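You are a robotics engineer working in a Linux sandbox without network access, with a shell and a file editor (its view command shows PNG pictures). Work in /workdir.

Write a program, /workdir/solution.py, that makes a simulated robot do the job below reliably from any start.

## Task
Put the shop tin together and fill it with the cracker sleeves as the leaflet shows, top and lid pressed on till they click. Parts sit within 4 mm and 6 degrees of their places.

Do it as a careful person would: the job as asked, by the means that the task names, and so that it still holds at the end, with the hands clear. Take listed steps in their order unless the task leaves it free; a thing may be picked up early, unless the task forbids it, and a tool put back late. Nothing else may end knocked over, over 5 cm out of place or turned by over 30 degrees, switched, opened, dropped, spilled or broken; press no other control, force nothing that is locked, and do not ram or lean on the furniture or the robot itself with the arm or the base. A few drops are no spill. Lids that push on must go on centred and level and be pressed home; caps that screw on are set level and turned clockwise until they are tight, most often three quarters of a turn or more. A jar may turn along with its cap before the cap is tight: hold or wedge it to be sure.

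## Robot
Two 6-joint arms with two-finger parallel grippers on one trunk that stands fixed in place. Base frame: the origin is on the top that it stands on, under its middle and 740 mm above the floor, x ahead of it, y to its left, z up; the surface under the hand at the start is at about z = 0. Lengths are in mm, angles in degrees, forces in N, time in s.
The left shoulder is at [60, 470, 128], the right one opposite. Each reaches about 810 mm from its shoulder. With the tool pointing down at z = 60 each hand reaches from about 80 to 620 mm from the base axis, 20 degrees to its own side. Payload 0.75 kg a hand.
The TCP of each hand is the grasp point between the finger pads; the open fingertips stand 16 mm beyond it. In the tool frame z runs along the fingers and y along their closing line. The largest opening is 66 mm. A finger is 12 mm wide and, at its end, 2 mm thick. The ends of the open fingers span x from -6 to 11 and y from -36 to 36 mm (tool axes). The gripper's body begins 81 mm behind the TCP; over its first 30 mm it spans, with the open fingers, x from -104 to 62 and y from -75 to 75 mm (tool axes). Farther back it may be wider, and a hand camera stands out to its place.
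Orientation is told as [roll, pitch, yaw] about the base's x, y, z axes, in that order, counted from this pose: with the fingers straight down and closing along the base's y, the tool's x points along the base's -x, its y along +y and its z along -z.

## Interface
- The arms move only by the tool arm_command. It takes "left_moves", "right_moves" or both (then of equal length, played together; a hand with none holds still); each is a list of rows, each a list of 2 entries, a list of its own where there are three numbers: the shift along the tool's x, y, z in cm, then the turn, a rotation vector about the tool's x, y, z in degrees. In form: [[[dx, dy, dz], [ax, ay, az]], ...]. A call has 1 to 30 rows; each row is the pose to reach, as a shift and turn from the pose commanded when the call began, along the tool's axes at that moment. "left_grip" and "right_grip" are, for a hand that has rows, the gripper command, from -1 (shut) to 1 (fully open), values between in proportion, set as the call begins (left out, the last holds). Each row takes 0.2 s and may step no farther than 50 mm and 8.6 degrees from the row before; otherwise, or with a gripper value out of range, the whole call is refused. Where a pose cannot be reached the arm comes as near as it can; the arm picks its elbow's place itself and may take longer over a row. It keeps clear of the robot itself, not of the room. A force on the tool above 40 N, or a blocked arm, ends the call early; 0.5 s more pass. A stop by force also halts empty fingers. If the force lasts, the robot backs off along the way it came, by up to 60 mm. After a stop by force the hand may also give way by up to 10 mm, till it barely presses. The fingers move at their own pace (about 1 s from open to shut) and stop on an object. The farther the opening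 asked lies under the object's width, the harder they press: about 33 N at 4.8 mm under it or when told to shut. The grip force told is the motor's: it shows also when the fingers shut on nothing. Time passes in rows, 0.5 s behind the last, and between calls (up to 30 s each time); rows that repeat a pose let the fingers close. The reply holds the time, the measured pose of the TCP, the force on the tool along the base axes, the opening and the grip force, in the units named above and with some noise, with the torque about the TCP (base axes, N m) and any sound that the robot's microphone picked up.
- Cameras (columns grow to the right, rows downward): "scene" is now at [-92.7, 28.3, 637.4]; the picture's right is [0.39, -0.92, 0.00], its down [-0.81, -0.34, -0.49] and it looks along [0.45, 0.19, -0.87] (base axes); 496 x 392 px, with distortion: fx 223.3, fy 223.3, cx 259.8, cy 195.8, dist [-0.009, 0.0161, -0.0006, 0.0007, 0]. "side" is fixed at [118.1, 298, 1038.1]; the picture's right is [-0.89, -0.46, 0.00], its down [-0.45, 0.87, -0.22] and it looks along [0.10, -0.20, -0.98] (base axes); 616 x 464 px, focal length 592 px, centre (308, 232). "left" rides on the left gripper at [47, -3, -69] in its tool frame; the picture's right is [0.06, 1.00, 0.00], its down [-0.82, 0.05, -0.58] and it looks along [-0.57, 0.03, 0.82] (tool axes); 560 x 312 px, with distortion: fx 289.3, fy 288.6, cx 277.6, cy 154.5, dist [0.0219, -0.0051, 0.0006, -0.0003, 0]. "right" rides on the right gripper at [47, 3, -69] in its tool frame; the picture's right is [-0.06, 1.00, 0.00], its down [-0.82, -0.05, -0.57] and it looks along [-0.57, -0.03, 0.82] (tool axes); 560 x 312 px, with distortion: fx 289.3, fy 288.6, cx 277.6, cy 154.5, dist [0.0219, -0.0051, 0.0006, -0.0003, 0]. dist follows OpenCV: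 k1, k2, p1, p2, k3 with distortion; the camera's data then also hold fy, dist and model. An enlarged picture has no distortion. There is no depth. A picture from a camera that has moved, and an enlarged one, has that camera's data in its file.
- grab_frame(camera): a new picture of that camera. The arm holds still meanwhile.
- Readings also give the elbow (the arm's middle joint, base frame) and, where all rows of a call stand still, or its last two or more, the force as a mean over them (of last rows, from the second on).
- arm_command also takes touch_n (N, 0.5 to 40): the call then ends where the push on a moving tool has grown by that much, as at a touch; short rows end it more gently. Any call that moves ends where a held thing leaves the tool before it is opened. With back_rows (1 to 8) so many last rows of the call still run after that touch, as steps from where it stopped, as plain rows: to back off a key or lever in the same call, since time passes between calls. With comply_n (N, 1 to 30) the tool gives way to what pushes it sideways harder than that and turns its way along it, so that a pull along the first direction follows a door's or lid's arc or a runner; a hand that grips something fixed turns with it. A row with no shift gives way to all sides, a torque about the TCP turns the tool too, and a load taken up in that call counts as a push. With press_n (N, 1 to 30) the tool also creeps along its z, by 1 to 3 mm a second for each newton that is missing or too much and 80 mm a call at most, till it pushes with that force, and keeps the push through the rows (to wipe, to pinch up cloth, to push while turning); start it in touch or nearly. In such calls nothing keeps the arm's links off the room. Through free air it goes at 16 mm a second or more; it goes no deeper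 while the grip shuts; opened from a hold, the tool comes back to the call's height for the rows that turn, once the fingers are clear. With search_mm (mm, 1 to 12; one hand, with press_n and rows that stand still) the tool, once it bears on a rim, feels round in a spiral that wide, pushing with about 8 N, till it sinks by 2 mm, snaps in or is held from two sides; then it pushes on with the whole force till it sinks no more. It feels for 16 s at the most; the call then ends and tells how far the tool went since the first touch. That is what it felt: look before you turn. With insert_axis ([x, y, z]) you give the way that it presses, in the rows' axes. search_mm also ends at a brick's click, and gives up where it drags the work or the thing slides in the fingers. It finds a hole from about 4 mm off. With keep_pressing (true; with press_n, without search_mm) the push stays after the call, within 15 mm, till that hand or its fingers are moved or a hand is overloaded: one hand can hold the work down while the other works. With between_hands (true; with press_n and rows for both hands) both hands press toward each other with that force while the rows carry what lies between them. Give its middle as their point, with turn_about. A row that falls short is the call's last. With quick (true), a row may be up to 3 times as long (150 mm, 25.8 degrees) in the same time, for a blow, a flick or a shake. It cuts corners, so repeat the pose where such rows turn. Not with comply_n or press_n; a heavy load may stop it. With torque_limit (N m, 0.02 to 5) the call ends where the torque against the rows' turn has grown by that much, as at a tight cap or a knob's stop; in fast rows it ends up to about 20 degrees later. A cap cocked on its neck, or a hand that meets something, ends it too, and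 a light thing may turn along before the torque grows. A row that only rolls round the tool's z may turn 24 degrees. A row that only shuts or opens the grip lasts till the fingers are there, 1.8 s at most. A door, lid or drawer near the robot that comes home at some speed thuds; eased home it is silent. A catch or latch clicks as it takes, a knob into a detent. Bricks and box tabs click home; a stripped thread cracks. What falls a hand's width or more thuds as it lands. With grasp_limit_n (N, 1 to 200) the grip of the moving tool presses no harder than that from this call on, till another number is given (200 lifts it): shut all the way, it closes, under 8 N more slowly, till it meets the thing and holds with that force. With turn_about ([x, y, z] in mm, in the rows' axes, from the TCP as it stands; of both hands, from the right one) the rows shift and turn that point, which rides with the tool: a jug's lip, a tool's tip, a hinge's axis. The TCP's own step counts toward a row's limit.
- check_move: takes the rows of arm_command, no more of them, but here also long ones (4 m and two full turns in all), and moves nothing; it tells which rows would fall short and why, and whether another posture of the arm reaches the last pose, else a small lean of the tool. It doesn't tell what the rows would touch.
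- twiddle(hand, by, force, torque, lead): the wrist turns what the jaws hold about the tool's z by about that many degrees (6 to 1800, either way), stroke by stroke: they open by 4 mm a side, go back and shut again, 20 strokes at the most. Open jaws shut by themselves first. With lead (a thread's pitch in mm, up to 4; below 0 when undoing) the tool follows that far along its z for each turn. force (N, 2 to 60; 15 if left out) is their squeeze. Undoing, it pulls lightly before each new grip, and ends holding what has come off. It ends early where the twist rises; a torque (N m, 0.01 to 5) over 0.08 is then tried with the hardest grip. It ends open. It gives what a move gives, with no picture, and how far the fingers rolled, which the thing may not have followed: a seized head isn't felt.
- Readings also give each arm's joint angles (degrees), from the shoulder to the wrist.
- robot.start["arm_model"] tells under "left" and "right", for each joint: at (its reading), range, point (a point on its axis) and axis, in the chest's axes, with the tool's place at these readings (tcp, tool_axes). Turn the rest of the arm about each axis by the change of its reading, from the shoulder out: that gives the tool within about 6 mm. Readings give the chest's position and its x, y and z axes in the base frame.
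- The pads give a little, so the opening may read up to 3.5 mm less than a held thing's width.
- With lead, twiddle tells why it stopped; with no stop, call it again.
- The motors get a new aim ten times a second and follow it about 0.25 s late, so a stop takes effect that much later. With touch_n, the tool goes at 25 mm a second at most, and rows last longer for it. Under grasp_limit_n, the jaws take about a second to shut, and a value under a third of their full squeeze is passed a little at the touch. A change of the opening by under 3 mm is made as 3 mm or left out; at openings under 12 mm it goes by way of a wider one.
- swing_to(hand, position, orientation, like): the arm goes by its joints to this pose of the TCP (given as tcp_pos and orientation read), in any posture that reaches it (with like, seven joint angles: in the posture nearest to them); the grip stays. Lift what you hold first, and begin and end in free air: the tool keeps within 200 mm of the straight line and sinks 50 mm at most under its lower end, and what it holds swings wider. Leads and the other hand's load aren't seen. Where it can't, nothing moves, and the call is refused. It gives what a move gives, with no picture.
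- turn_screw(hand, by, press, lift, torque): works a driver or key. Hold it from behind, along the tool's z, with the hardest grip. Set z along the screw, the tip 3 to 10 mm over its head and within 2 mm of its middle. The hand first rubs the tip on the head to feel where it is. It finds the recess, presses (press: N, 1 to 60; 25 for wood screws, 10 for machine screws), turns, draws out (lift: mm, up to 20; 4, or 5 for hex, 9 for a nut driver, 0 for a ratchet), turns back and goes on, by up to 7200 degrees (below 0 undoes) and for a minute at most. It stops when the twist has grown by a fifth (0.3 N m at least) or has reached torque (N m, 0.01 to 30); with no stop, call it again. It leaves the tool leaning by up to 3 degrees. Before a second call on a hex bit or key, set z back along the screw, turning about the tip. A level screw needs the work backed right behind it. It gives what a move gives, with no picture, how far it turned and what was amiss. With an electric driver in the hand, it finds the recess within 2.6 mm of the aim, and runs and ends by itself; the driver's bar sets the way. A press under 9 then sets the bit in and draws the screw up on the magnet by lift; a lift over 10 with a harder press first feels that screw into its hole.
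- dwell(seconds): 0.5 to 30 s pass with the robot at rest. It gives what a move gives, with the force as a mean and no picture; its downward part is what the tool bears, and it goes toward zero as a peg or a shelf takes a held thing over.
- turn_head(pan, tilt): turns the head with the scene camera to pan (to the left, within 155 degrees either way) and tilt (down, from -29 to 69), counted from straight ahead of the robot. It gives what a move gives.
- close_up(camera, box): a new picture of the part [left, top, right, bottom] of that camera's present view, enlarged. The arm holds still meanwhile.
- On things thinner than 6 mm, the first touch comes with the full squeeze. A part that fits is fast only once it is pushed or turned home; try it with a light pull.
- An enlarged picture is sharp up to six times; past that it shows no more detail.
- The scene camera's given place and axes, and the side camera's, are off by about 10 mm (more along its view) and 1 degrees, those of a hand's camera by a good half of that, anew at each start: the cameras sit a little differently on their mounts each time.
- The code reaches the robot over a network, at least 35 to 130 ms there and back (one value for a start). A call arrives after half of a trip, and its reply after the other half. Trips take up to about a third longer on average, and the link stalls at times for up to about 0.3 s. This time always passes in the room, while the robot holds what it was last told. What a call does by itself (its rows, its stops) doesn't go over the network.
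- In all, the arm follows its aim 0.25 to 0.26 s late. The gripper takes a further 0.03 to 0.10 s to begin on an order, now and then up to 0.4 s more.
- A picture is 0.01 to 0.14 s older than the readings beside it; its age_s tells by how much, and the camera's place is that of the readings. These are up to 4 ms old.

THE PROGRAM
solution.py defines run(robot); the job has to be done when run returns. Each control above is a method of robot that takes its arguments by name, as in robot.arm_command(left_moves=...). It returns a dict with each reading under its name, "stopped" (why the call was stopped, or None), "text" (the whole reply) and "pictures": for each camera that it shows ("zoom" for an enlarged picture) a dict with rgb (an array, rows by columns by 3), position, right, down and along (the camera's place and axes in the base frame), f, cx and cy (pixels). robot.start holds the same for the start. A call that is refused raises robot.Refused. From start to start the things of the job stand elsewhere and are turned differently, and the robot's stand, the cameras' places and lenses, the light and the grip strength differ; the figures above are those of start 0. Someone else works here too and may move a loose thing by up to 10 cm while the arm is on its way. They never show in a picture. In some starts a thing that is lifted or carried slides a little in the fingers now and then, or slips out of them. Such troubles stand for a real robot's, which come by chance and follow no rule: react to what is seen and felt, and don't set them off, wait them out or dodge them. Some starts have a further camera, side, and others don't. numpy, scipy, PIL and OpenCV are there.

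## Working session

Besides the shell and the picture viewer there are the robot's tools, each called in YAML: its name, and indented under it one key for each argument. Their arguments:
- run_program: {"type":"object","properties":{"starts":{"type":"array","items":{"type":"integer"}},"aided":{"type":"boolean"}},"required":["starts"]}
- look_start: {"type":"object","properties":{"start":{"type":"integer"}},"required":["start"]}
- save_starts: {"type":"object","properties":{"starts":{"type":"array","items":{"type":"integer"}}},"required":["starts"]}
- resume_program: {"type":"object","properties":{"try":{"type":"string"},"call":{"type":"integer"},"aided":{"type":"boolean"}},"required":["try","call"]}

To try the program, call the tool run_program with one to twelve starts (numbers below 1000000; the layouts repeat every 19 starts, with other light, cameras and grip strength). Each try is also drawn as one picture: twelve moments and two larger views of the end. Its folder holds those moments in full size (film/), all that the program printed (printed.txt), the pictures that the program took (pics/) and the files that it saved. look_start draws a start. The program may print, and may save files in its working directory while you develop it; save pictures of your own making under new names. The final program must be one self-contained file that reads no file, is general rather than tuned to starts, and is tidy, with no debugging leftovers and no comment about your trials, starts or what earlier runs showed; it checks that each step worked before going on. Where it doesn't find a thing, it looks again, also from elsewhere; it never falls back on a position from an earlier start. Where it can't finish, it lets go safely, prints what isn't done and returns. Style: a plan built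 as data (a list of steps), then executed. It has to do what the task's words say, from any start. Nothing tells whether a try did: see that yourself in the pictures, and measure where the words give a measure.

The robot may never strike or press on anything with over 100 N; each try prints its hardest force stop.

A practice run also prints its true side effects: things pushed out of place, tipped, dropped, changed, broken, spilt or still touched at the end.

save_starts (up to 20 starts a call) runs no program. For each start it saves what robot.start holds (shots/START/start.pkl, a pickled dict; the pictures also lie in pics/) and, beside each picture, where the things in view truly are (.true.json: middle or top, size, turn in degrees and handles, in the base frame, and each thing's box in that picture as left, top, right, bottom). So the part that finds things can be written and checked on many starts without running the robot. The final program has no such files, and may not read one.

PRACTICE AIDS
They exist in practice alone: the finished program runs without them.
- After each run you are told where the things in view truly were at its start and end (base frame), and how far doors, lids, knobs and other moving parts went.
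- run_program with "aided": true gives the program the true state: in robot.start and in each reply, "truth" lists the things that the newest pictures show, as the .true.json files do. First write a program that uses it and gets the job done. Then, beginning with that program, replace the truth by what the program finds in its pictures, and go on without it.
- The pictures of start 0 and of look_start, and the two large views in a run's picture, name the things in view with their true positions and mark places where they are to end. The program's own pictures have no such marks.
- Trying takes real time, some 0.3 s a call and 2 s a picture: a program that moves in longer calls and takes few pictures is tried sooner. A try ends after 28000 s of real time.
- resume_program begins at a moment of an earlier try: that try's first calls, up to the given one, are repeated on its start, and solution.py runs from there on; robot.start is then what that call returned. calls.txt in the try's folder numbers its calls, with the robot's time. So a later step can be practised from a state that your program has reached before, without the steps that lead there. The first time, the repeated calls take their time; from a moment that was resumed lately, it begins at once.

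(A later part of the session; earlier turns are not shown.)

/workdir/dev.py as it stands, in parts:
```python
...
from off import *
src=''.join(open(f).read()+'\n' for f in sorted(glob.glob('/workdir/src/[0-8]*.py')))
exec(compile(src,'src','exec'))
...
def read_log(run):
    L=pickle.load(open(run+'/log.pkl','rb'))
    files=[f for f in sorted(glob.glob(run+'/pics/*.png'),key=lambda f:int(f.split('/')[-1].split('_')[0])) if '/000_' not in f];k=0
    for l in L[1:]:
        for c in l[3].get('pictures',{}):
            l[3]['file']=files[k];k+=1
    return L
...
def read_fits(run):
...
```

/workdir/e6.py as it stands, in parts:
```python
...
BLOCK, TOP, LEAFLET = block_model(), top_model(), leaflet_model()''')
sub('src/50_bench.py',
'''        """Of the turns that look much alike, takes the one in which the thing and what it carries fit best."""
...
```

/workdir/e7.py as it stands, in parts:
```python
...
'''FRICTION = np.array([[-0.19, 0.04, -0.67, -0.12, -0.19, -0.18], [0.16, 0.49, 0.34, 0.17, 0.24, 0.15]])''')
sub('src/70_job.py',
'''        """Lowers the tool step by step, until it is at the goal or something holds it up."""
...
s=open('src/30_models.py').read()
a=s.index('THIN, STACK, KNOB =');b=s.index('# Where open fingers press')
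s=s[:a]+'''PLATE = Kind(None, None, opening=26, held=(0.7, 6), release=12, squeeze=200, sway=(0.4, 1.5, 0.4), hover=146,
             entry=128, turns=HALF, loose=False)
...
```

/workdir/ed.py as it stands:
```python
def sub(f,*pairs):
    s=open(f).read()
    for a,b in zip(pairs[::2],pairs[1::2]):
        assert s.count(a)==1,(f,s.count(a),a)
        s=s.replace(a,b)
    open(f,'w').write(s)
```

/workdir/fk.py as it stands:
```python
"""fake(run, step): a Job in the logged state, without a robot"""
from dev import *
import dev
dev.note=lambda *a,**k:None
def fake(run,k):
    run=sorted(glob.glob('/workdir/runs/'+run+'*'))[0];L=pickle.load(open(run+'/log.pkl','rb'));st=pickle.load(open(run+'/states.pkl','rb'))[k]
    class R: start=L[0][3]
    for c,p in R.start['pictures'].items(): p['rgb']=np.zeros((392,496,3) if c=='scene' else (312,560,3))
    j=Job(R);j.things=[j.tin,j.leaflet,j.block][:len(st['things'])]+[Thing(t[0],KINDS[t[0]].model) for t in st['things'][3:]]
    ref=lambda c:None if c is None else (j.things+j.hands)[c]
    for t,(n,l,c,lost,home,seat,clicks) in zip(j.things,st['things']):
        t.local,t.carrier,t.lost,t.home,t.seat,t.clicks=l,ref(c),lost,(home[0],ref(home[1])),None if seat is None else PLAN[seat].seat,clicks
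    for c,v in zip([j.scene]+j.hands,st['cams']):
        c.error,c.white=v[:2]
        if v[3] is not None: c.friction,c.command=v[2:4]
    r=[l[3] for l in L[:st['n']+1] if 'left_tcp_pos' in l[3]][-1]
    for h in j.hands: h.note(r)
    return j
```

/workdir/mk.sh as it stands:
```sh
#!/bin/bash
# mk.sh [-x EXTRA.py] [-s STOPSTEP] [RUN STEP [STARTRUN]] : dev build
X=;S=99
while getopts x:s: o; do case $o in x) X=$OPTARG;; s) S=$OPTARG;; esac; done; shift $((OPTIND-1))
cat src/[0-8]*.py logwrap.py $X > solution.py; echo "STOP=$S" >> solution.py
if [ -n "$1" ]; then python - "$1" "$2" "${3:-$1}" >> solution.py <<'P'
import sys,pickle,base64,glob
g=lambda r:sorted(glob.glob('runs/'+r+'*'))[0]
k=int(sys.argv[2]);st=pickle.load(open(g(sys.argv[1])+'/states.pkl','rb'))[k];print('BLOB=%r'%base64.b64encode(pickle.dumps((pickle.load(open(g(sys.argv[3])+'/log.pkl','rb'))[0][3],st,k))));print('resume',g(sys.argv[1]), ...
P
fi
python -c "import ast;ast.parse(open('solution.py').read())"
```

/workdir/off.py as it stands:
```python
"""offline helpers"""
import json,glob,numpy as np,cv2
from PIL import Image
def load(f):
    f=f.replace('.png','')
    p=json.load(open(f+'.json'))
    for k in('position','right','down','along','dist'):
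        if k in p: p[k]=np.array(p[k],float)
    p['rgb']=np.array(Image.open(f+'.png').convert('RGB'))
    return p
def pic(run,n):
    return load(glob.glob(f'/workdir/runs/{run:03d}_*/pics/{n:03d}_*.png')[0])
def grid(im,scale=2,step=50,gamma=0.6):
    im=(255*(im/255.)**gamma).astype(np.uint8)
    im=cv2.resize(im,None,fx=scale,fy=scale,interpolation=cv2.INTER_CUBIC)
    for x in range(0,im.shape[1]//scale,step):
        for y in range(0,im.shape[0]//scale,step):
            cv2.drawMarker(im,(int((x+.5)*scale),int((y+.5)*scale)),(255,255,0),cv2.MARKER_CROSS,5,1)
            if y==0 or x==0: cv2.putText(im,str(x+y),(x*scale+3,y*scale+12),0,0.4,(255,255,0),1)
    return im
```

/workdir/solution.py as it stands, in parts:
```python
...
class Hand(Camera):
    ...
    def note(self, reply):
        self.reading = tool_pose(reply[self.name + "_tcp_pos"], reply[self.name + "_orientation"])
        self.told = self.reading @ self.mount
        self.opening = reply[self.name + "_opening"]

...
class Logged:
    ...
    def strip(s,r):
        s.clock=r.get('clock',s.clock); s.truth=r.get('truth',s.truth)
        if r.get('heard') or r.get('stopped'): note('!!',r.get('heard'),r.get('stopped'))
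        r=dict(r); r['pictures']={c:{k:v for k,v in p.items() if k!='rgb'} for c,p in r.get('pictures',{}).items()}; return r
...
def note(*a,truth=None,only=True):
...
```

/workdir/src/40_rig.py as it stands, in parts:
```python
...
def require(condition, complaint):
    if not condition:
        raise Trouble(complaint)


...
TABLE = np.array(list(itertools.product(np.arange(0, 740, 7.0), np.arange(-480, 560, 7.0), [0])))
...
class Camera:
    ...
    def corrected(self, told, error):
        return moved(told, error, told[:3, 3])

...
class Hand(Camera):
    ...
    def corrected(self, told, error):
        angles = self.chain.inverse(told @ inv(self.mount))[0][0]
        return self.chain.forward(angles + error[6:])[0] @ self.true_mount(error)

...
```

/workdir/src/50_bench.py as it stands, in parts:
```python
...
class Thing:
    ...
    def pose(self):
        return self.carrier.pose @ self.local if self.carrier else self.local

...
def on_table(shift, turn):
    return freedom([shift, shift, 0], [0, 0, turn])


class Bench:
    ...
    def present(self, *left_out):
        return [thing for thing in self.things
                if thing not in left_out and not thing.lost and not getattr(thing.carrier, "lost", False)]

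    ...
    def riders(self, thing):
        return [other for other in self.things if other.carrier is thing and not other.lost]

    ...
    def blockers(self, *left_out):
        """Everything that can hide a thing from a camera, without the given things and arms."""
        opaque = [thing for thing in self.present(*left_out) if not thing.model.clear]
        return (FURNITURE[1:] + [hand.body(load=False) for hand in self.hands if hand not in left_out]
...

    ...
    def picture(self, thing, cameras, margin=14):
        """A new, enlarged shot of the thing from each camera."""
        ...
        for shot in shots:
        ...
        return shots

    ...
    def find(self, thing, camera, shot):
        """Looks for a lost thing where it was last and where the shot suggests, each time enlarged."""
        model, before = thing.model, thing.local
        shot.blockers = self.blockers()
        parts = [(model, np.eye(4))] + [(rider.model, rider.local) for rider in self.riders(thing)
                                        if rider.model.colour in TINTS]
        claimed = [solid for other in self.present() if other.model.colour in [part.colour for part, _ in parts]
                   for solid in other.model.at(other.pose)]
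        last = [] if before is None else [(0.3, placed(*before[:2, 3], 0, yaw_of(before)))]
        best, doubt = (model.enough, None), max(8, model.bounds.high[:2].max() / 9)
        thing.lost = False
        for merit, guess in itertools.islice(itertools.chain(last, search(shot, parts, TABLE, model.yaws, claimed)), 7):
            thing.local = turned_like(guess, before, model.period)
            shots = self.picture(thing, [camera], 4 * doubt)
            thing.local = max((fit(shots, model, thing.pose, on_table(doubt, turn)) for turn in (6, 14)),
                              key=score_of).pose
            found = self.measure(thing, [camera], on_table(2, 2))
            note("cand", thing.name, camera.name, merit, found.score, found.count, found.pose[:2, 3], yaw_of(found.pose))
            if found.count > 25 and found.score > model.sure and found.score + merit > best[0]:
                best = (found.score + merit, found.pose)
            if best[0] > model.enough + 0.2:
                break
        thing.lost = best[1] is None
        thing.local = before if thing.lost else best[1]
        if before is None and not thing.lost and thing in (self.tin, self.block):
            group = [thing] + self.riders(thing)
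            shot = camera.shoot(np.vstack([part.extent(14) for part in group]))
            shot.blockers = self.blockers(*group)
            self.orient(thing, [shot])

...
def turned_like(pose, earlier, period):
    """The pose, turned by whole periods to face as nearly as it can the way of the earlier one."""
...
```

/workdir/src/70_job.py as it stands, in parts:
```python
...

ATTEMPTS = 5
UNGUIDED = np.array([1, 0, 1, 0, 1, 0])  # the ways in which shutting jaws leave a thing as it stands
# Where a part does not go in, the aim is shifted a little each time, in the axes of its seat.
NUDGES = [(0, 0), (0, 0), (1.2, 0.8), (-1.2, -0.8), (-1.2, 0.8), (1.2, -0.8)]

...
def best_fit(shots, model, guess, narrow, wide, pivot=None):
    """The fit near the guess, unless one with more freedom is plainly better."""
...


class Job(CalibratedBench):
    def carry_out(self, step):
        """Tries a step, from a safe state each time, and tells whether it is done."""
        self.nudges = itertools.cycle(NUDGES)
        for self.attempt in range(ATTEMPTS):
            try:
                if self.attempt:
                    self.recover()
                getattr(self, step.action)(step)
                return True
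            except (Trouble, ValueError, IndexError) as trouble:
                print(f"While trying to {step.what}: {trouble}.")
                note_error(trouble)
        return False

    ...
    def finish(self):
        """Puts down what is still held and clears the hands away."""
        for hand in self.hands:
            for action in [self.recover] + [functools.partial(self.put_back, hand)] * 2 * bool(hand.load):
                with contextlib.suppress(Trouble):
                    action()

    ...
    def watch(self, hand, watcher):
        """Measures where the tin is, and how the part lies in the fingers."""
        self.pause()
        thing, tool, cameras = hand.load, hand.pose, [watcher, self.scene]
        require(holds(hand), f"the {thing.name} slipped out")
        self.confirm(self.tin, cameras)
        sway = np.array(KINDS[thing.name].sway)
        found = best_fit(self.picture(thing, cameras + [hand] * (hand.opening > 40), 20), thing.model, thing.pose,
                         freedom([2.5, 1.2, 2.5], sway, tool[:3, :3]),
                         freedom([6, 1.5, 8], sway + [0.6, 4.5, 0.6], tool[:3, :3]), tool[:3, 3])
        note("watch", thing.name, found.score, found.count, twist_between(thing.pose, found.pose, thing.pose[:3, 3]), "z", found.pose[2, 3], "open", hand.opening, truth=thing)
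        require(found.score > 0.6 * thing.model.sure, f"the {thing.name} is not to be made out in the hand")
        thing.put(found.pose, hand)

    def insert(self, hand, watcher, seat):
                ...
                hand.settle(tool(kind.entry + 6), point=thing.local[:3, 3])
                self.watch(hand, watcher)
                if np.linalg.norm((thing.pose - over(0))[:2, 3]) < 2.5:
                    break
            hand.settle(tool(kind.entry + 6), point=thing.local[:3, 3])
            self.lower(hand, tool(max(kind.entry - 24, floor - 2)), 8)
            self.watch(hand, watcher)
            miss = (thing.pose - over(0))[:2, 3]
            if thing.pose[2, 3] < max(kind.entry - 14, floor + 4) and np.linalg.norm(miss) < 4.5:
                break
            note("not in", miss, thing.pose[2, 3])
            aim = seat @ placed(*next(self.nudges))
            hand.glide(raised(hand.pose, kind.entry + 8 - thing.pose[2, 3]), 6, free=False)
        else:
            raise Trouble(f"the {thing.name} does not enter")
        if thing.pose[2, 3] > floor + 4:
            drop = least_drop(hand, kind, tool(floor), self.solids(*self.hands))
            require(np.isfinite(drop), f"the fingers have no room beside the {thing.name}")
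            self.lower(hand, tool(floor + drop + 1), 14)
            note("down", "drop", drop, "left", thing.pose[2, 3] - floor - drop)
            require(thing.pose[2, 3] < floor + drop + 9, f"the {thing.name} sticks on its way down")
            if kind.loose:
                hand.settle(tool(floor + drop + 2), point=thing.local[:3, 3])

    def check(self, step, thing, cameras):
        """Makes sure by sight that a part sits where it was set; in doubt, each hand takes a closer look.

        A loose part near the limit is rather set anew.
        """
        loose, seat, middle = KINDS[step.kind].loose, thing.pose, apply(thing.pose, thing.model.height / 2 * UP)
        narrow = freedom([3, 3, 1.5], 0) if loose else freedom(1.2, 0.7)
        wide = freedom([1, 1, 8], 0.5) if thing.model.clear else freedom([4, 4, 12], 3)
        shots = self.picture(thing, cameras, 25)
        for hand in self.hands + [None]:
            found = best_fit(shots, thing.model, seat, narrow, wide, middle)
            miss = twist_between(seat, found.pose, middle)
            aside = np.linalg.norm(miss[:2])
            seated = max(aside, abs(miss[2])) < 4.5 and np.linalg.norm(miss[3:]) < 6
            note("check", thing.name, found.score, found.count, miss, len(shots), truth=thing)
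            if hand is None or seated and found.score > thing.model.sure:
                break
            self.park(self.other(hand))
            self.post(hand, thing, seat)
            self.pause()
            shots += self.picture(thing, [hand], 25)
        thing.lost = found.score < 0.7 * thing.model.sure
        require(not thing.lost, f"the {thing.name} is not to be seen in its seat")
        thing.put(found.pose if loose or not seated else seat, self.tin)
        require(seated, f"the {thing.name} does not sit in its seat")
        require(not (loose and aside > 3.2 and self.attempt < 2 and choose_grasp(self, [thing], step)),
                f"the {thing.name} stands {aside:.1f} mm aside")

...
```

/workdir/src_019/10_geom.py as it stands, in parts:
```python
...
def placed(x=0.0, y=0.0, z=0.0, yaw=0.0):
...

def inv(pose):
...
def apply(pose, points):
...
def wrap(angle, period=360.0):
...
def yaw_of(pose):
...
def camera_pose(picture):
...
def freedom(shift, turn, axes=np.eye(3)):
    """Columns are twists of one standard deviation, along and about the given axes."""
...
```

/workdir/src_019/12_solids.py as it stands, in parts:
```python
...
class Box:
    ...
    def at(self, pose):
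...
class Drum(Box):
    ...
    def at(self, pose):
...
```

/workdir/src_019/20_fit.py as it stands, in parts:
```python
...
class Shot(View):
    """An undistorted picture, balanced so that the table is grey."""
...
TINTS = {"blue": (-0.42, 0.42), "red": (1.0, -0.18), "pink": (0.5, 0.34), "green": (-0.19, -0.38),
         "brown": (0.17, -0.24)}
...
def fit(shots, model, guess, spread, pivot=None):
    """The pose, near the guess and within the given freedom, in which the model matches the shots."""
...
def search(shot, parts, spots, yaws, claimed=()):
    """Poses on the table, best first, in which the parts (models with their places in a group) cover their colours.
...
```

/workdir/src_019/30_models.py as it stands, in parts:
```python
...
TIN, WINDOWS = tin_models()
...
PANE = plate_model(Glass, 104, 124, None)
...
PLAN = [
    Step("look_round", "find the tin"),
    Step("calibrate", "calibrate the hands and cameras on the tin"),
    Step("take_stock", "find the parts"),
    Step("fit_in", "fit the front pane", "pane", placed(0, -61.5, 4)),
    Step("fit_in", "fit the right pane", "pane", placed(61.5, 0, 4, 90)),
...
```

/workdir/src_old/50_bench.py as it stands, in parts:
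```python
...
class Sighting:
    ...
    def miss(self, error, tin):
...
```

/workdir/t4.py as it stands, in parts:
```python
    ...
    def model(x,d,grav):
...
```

View /workdir/v/a.png

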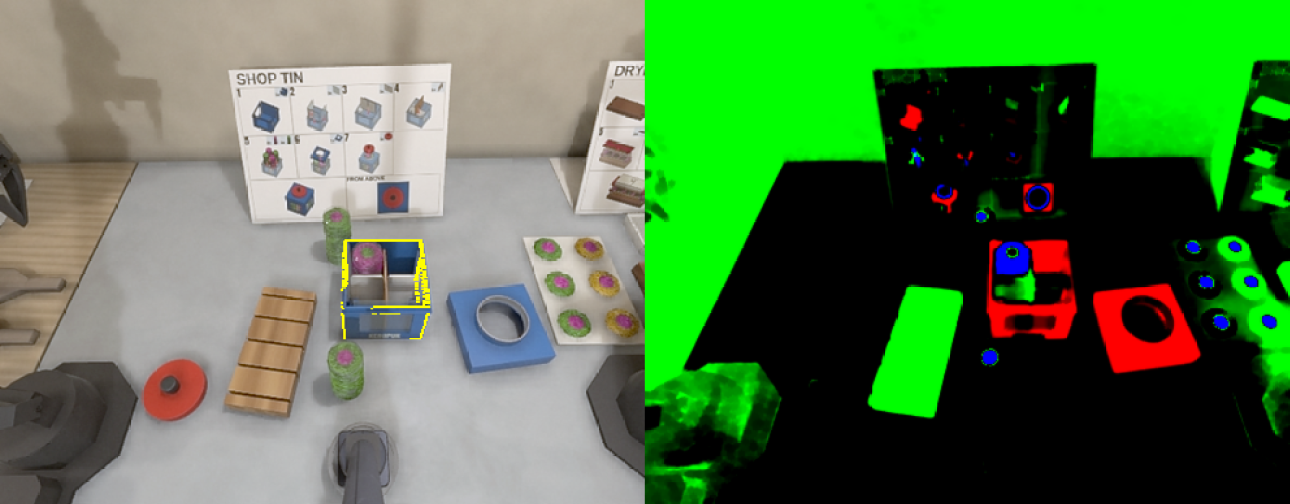

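```bash
cd /workdir && python - <<'E'
from ed import sub
sub('src/50_bench.py','''        parts = [(model, np.eye(4))] + [(rider.model, rider.local) for rider in self.riders(thing)
                                        if rider.model.colour in TINTS]
''','''        parts = [(model, np.eye(4))] + [(rider.model, rider.local) for rider in self.riders(thing)
                                        if rider.model.colour in (model.colour, "pink", "green", "red")]
''')
sub('src/70_job.py','''            if thing.pose[2, 3] < max(kind.entry - 14, floor + 4) and np.linalg.norm(miss) < 4.5:
''','''            if thing.pose[2, 3] < max(kind.entry - 14, floor + 6.5) and np.linalg.norm(miss) < 4.5:
''','''        if thing.pose[2, 3] > floor + 4:
''','''        if thing.pose[2, 3] > floor + 6.5:
''','''            seated = max(aside, abs(miss[2])) < 4.5 and np.linalg.norm(miss[3:]) < 6
''','''            seated = aside < 4.5 and abs(miss[2]) < 6 and np.linalg.norm(miss[3:]) < 6
''')
E
cat > t_find.py <<'E'
from fk import *
import sys
for run in sorted(glob.glob('runs/020*')):
    L=read_log(run);S=pickle.load(open(run+'/states.pkl','rb'));out=[]
    for k in (5,7,8,9,10,11,12,13):
        j=fake(run[5:],k);l=next(l for l in L[S[k]['n']+1:] if l[1]=='close_up')
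        pic=load(l[3]['file']);s=Shot(pic,j.scene.corrected(camera_pose(pic),j.scene.error),j.scene.white)
        t=j.tin;t.lost=True;s.blockers=j.blockers()
        parts=[(TIN,np.eye(4))]+[(r.model,r.local) for r in j.riders(t) if r.model.colour in ('blue','pink','green','red')]
        claimed=[so for o in j.present() if o.model.colour in [p.colour for p,_ in parts] for so in o.model.at(o.pose)]
        c=list(itertools.islice(search(s,parts,TABLE,TIN.yaws,claimed),7))
        d=[np.linalg.norm((g-t.pose)[:2,3]) for m,g in c];b=int(np.argmin(d))
        out.append('%d:%.2f/%.0f/%.0f'%(b,c[b][0],d[b],wrap(yaw_of(c[b][1])-yaw_of(t.pose),90)))
    print(run[-4:],*out,sep='  ')
E
python t_find.py
```

```text
1008  0:0.51/11/-4  0:0.42/10/-5  0:0.11/7/4  0:0.22/6/-5  0:0.18/11/-5  0:0.24/12/-14  0:0.33/10/-5  0:0.39/4/-5
1009  0:0.51/13/-2  0:0.35/26/-2  0:0.33/33/-2  0:0.43/19/-2  0:0.39/30/16  0:0.49/19/-2  0:0.50/24/16  0:0.55/20/-2
1010  0:0.50/13/6  0:0.26/16/7  0:0.23/16/7  0:0.35/23/6  0:0.35/31/-11  0:0.41/31/-11  0:0.47/15/-3  0:0.49/22/-11
1011  0:0.55/14/-3  0:0.19/10/15  0:0.19/10/6  0:0.16/23/6  0:0.27/30/-2  0:0.23/9/-3  0:0.37/8/-3  0:0.36/22/-3
1012  0:0.49/8/-8  0:0.23/7/18  0:0.17/5/-9  0:0.19/22/-9  0:0.21/21/0  0:0.16/28/0  0:0.33/5/1  0:0.38/21/-9
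1013  0:0.52/3/-2  1:0.19/10/7  1:0.16/3/-2  1:0.11/25/-11  0:0.18/25/-2  0:0.15/3/-2  0:0.32/13/-2  0:0.39/8/-2
1014  0:0.48/4/1  0:0.39/4/1  0:0.12/32/1  0:0.18/32/1  0:0.21/33/10  0:0.31/34/-35  0:0.36/5/1  0:0.45/11/-8
1015  0:0.56/9/-0  0:0.29/11/18  1:0.22/9/9  0:0.25/25/9  0:0.28/20/8  0:0.22/26/9  0:0.34/12/-0  0:0.41/11/-0
1016  0:0.50/11/10  0:0.20/11/11  0:0.17/11/10  0:0.14/32/-8  0:0.23/32/-8  0:0.19/18/-8  0:0.31/17/1  0:0.36/11/10
1017  0:0.54/5/10  1:0.25/8/9  1:0.20/8/9  1:0.14/34/-9  0:0.23/34/-9  0:0.17/6/0  0:0.33/1/0  0:0.40/8/0
```

```bash
cd /workdir && python - <<'E'
from ed import sub
sub('t_find.py','''        out.append('%d:%.2f/%.0f/%.0f'%(b,c[b][0],d[b],wrap(yaw_of(c[b][1])-yaw_of(t.pose),90)))
''','''        t.lost=False;s.blockers=j.blockers(t);g=turned_like(c[b][1],t.pose,90)
        R=[fit([s],TIN,g,on_table(*a)) for a in ((8,6),(8,14),(16,14))]
        out.append(''.join('+' if np.linalg.norm((r.pose-t.pose)[:2,3])<3 else '-' for r in R)+'%.2f'%(max(r.score for r in R)+c[b][0]))
''')
E
time python t_find.py
```

```text
1008  +++0.88  +++0.81  +++0.46  +++0.57  +++0.51  +++0.53  +++0.62  +++0.90
1009  +++0.84  +++0.66  +++0.61  +++0.70  -++0.66  +++0.76  -++0.77  +-+1.06
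1010  +++0.86  +++0.61  +++0.56  +++0.68  +++0.63  +++0.69  +++0.69  -++1.35
1011  +++0.87  +++0.52  +++0.50  +++0.45  +++0.55  +++0.50  +++0.63  +++0.86
1012  +++0.84  +++0.58  +++0.52  +++0.52  +++0.53  +++0.45  +++0.61  +++0.89
1013  +++0.91  +++0.51  +++0.46  +++0.39  +++0.45  +++0.41  +++0.57  +++0.87
1014  +++0.89  +++0.78  +++0.47  +++0.52  +++0.53  ---0.43  +++0.65  +++0.85
1015  +++0.95  -++0.60  +++0.53  --+0.52  +++0.59  +++0.54  +++0.66  +++0.94
1016  +++0.83  +++0.49  +++0.47  +++0.41  +++0.50  +++0.45  +++0.58  +++0.87
1017  +++0.85  +++0.56  +++0.51  +-+0.45  +++0.53  +++0.45  +++0.61  +++0.88
real	3m2.790s
user	3m38.487s
sys	0m6.295s
```

```bash
cd /workdir && python - <<'E'
from ed import sub
sub('src/50_bench.py','''        best, doubt = (model.enough, None), max(8, model.bounds.high[:2].max() / 9)
''','''        partly_hidden = bool(last and self.riders(thing))
        best, doubt = (model.enough - 0.2 * partly_hidden, None), max(8, model.bounds.high[:2].max() / 9)
''','''            shots = self.picture(thing, [camera], 4 * doubt)
            thing.local = max((fit(shots, model, thing.pose, on_table(doubt, turn)) for turn in (6, 14)),
                              key=score_of).pose
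''','''            shots = self.picture(thing, [camera], 5 * doubt)
            fits = [fit(shots, model, thing.pose, spread) for spread in (on_table(doubt, 6), on_table(doubt + 8, 14))]
            thing.local = max(fits, key=score_of).pose
''')
E
grep -n "" runs/023_start1019/out.txt | sed -n '/== 3/,/== 4/p' | cut -c1-150; grep -n "" runs/023_start1020/out.txt | sed -n '/== 3/,/== 4/p' | cut -c1-150
```

```text
21:75/122 f81 == 3 fit the front pane real 186
22:76/122 f81 take pane left lean 0 cost 3.83
23:81/149 f82 confirm block 0.49 697 [0.21 0.1 0.05] T- [5.7 0 0] tilt 0
24:86/154 f83 confirm block 0.5 626 [0.19 0.01 -0.03] T- [5.5 -0.1 0] tilt 0
25:98/176 f84 confirm tin 0.08 1474 [1.9 -1.7 -0.7] T- [74.3 -2 0.5] tilt 0
26:98/176 f84 TROUBLE the tin is not where it was
27:109/193 f87 cand tin scene 0.3 0.21 720 [172.4 25.2] 86.58
28:111/193 f90 cand tin scene 0.54 0.73 711 [228.9 21.7] 86.54
29:117/208 f91 confirm tin 0.51 1461 [0.16 0.08 0.04] T- [6.1 -0.7 0.5] tilt 0
30:119/208 f94 watch pane 0.47 300 [-1.9 -0.1 0.6 -0.7 0.3 0.1] z 133.83 open 2 T- [4.3 -0.3 0.8] tilt 0
31:119/208 f94 TROUBLE out of the left arm's reach
32:132/235 f95 confirm tin 0.45 1505 [0.05 0.04 0.03] T- [6 -0.8 0.5] tilt 0
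33:134/235 f98 watch pane 0.54 309 [-3.2 -0.1 3.1 -0.8 0.3 0.3] z 138.09 open 2 T- [2.8 0.5 0] tilt 1
34:140/242 f99 confirm tin 0.46 1501 [-0.05 -0.01 0.02] T- [5.9 -0.9 0.5] tilt 0
35:142/242 f102 watch pane 0.64 307 [0.4 0.3 0.2 0 0 0] z 120.59 open 2 T- [6.3 0.2 -3.3] tilt 0
36:149/251 f103 confirm tin 0.44 1514 [0.09 -0.06 -0.03] T- [6 -0.9 0.5] tilt 0
37:151/251 f106 watch pane 0.61 250 [-0.1 0 -4.6 0.1 0 0] z 85.86 open 2 T- [5.1 -0.1 -3.5] tilt 0
38:156/262 f106 down drop 14 left 1.46
39:166/277 f109 check pane 0.44 131 [-0.3 -1.6 1.1 -0.1 0.1 -0.4] 2 T- [7.5 -2.1 0] tilt 0
40:167/282 f109 SHIFT tin [-19.8 -82.3 -1.9]
41:167/282 f109 == 4 fit the right pane real 400
27:97/148 f102 == 3 fit the front pane real 222
28:98/148 f102 take pane left lean 12 cost 7.5
29:103/179 f103 confirm block 0.51 710 [-0.11 0.23 0.07] T- [-2.3 2.5 0] tilt 0
30:108/184 f104 confirm block 0.49 724 [0.14 -0.07 -0.02] T- [-2.2 2.2 0] tilt 0
31:121/207 f105 confirm tin 0.07 1457 [-1.3 -3.2 0.6] T- [28.3 -16.7 0.5] tilt 0
32:121/207 f105 TROUBLE the tin is not where it was
33:131/223 f108 cand tin scene 0.3 0.7 719 [331.2 1.3] 84.49
34:146/253 f108 TROUBLE the pane cannot be brought to its seat in this grip
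35:150/256 f108 take pane left lean 36 cost 10.75
36:156/266 f109 confirm block 0.47 546 [-0.11 -0.16 -0.08] T- [-2.4 2.3 0] tilt 0
37:161/271 f110 confirm block 0.46 545 [-0.01 0.1 -0.01] T- [-2.3 2.5 0] tilt 0
38:173/292 f111 confirm tin 0.51 1394 [0.38 0.03 0.07] T- [-1.2 2.7 0.5] tilt 0
39:175/292 f114 watch pane 0.54 331 [1.3 -0.9 0.1 -0.1 -0.2 -0.1] z 137.14 open 2 T- [-1 1.5 0.9] tilt 0
40:185/304 f115 confirm tin 0.47 1394 [-0.1 -0.02 0.05] T- [-1.6 2.7 0.5] tilt 0
41:187/304 f118 watch pane 0.55 330 [0.8 -0.3 -0.4 0 0 -0.2] z 118.65 open 2 T- [-1.9 3.1 0.9] tilt 0
42:206/330 f119 confirm tin 0.47 1404 [-0.06 0.43 0.19] T- [-1.5 2.7 0.5] tilt 0
43:208/330 f122 watch pane 0.49 283 [0.8 -0.6 -0.4 -0.2 -0.5 0.2] z 89.35 open 2 T- [-2 2.9 0.2] tilt 1
44:214/342 f122 down drop 14 left 1.66
45:224/357 f125 check pane 0.36 187 [-0.6 0.1 0.6 1 -0.1 1.2] 2 T- [-1.7 1.9 0] tilt 0
46:225/361 f125 SHIFT block [-14.4 -13.8 -16.5]
47:225/361 f125 == 4 fit the right pane real 482
```

```bash
cd /workdir && python - <<'E'
import glob,re,numpy as np
fin=[]
for f in sorted(glob.glob('runs/01[59]*/out.txt')+glob.glob('runs/02[03]*/out.txt')):
    seq=[]
    for m in re.finditer(r'check pane (\S+) (\d+) \[(.*?)\] (\d)',open(f).read()):
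        if m.group(4)=='2': seq.append([])
        seq[-1].append('%s/%s'%(m.group(1),m.group(2)))
    for s in seq:
        if len(s)>1: print(f[5:-8].replace('_start',':'),*s,end=' | ')
E
cat > t_null.py <<'E'
from dev import *
import re
N=[]
for run in sorted(glob.glob('runs/020*')):
    L,F=read_fits(run);O=open(run+'/out.txt').read()
    k=int(re.search(r'f(\d+) check pane',O).group(1));f=F[k-2];S=f['load']()
    tin=f['guess']@inv(PLAN[3].seat)
    if min(abs(wrap(yaw_of(tin)-yaw_of(x['fit'].pose))) for x in F[:k] if x['model']=='TIN' and x['n']>f['n']-30)>90: tin=f['guess']@placed(yaw=180)@inv(PLAN[3].seat)
    out=[]
    for st in (3,4,5):
        g=tin@PLAN[st].seat;r=best_fit(S,PANE,g,freedom(1.2,.7),freedom([1,1,8],.5),apply(g,[0,0,62]));out.append('%.2f/%d'%(r.score,r.count))
    print(run[-4:],*out)
E
echo; python t_null.py
```

```text
015:10 0.33/41 0.38/160 | 015:12 0.24/161 0.23/216 0.24/300 | 015:14 0.33/126 0.29/205 | 015:14 0.23/248 0.25/293 | 015:15 0.39/65 0.24/243 0.25/284 | 019:1000 0.22/159 0.25/211 0.19/294 | 019:1000 0.19/169 0.24/251 0.27/302 | 019:1002 0.36/118 0.35/180 | 019:1003 0.23/150 0.29/236 | 019:1005 0.23/151 0.3/202 | 019:1006 0.23/154 0.24/207 0.28/290 | 019:7 0.25/163 0.29/216 | 020:1010 0.23/151 0.25/200 | 020:1010 0.24/160 0.3/243 | 020:1011 0.21/128 0.27/217 | 020:1012 0.2/200 0.31/178 | 020:1013 0.24/156 0.3/239 | 020:1013 0.2/195 0.21/257 0.27/354 | 020:1014 0.24/162 0.27/215 | 020:1015 0.24/224 0.25/284 0.31/301 | 020:1016 0.21/164 0.28/223 | 020:1017 0.24/151 0.36/194 | 020:1017 0.22/208 0.26/282 | 023:1020 0.23/151 0.3/203 | 023:1022 0.25/166 0.25/222 0.31/316 | 
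1008 0.34/146 0.04/117 0.02/99
1009 0.61/94 0.11/108 0.08/81
1010 0.52/134 0.06/125 0.04/78
1011 0.55/119 0.10/56 0.10/47
1012 0.60/103 0.02/70 0.03/89
1013 0.55/102 0.05/49 0.13/99
1014 0.24/162 0.05/125 0.09/221
1015 0.63/101 0.14/150 0.06/109
1016 0.57/101 0.04/79 0.09/145
1017 0.54/99 0.07/70 0.14/150
```

```bash
cd /workdir && cat lf.py
```

```text
from dev import *
ims=[];seen={}
for run in sorted(glob.glob('runs/01[4589]*'),reverse=True):
    s=int(run.split('start')[1])%19
    if s in seen or not glob.glob(run+'/states.pkl'): continue
    S=pickle.load(open(run+'/states.pkl','rb'))
    if 1 not in S or S[1]['things'][1][3] or run[5:8]=='014': continue
    L=read_log(run);l=L[S[1]['n']+1];p=load(l[3]['file']);v=View(p,camera_pose(p));pose=S[1]['things'][1][1]
    slope=frame((0,-94,8),rot([-30,0,0]));ring=apply(pose@slope,[[-210,0,297],[210,0,297],[210,0,0],[-210,0,0]])
    H=cv2.getPerspectiveTransform(np.float32(v.project(ring)),np.float32([[0,0],[500,0],[500,354],[0,354]]))
    im=cv2.warpPerspective(p['rgb'],H,(500,354),flags=cv2.INTER_CUBIC);cv2.putText(im,str(s),(5,20),0,.7,(255,0,0),2);seen[s]=im
print(sorted(seen));sheet([seen[k] for k in sorted(seen)],4,scale=.95)
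```

```bash
cd /workdir && python - <<'E'
from ed import sub
sub('src/70_job.py','thing.lost = found.score < 0.7 * thing.model.sure','thing.lost = found.score < FAINT * thing.model.sure',
 'require(found.score > 0.6 * thing.model.sure,','require(found.score > FAINT * thing.model.sure,',
 'ATTEMPTS = 5\n','ATTEMPTS = 5\nFAULTS = (Trouble, ValueError, IndexError, cv2.error)\nFAINT = 0.6  # the share of a sure score at which a half hidden part still counts as seen\n',
 'except (Trouble, ValueError, IndexError) as trouble','except FAULTS as trouble','contextlib.suppress(Trouble)','contextlib.suppress(*FAULTS)')
sub('lf.py',"runs/01[4589]*","runs/020*","if s in seen or","if s not in (2,3,6,8,9) or")
E
python lf.py && python -c "
from PIL import Image
im=Image.open('/workdir/v/a.png');print(im.size)"
```

```text
[2, 3, 6, 8, 9]
(1900, 673)
```

View /workdir/v/a.png

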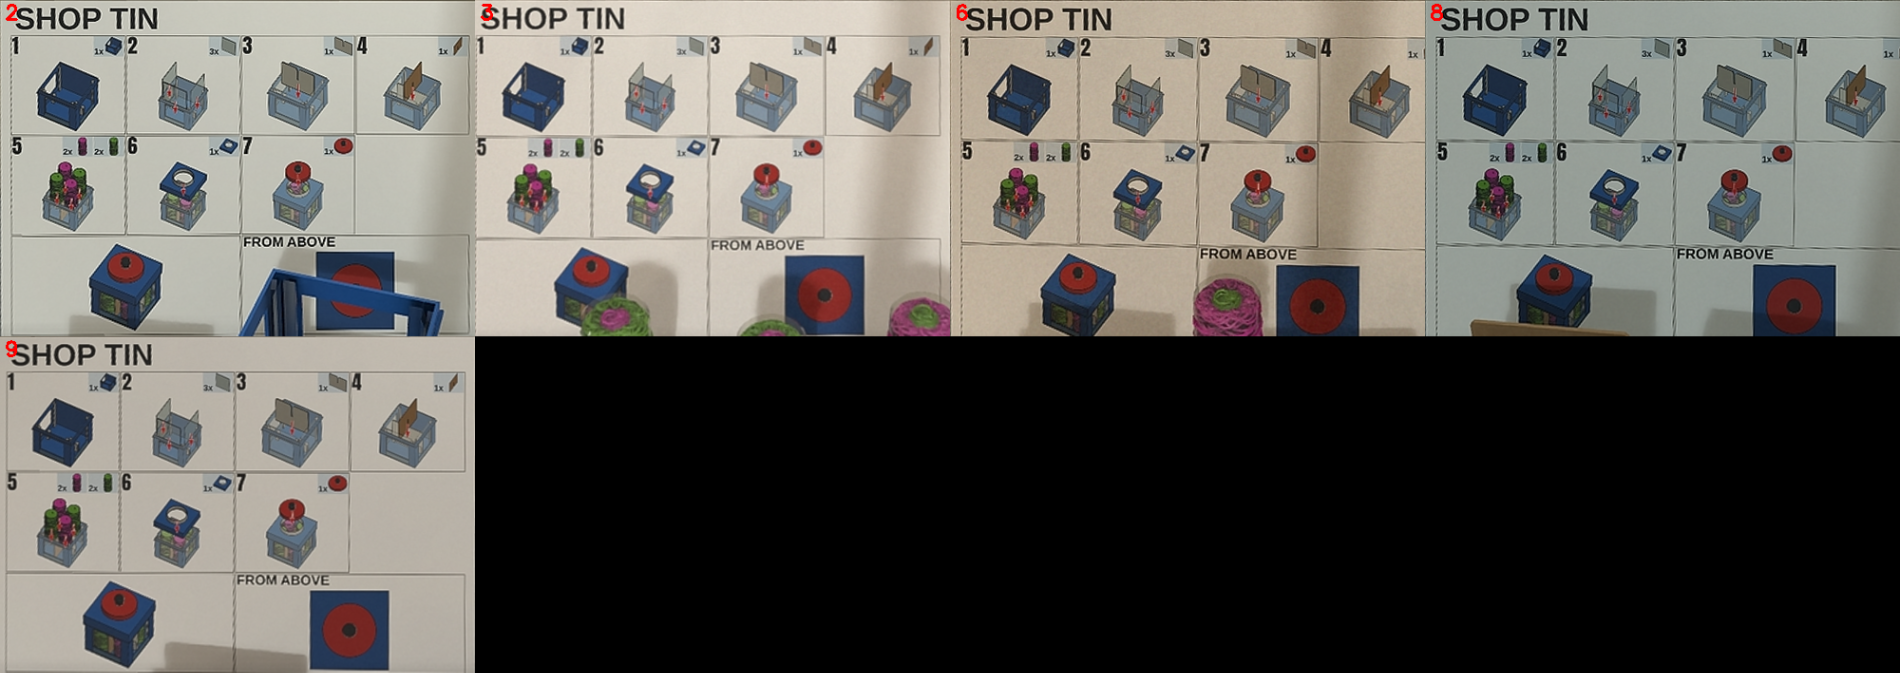

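```bash
cd /workdir && cat > fin.py <<'E'
"""builds the clean program: fin.py [OUT]"""
import glob,re,sys,ast,collections
parts=[re.sub(r'(?m)^ *note(_error)?\(.*\n','',open(f).read()).strip('\n') for f in sorted(glob.glob('/workdir/src/[0-8]*.py'))]
s='\n\n\n'.join(parts)+'\n'
out=sys.argv[1] if len(sys.argv)>1 else '/workdir/solution.py'
open(out,'w').write(s);T=ast.parse(s)
print(len(s.split('\n')),'lines; long:',[k+1 for k,l in enumerate(s.split('\n')) if len(l)>120])
for f in ast.walk(T):
    if isinstance(f,ast.FunctionDef):
        st={n.id for n in ast.walk(f) if isinstance(n,ast.Name) and isinstance(n.ctx,ast.Store)}|{a.arg for a in f.args.args}
        ld={n.id for n in ast.walk(f) if isinstance(n,ast.Name) and isinstance(n.ctx,ast.Load)}
        if st-ld-{'_','self'}: print('unused in',f.name,st-ld-{'_','self'})
W=collections.Counter(re.findall(r'\w+',s))
names={n.name for n in ast.walk(T) if isinstance(n,(ast.FunctionDef,ast.ClassDef))}|{n.id for n in ast.walk(T) if isinstance(n,ast.Name)}|{n.attr for n in ast.walk(T) if isinstance(n,ast.Attribute) and isinstance(n.ctx,ast.Store)}|{a.asname or a.name for n in ast.walk(T) if isinstance(n,(ast.Import,ast.ImportFrom)) for a in n.names}
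import builtins
print('once:',[n for n in names if W[n]==1 and not hasattr(builtins,n)])
E
python fin.py /tmp/clean.py; cp -r src src_024; ./mk.sh
```

```text
1707 lines; long: [1177]
unused in evidence {'scale'}
unused in evidence {'scale'}
unused in look_round {'step'}
unused in take_stock {'step'}
unused in calibrate {'step'}
once: ['run', '__call__', 'least_squares', 'tilt_of']
```

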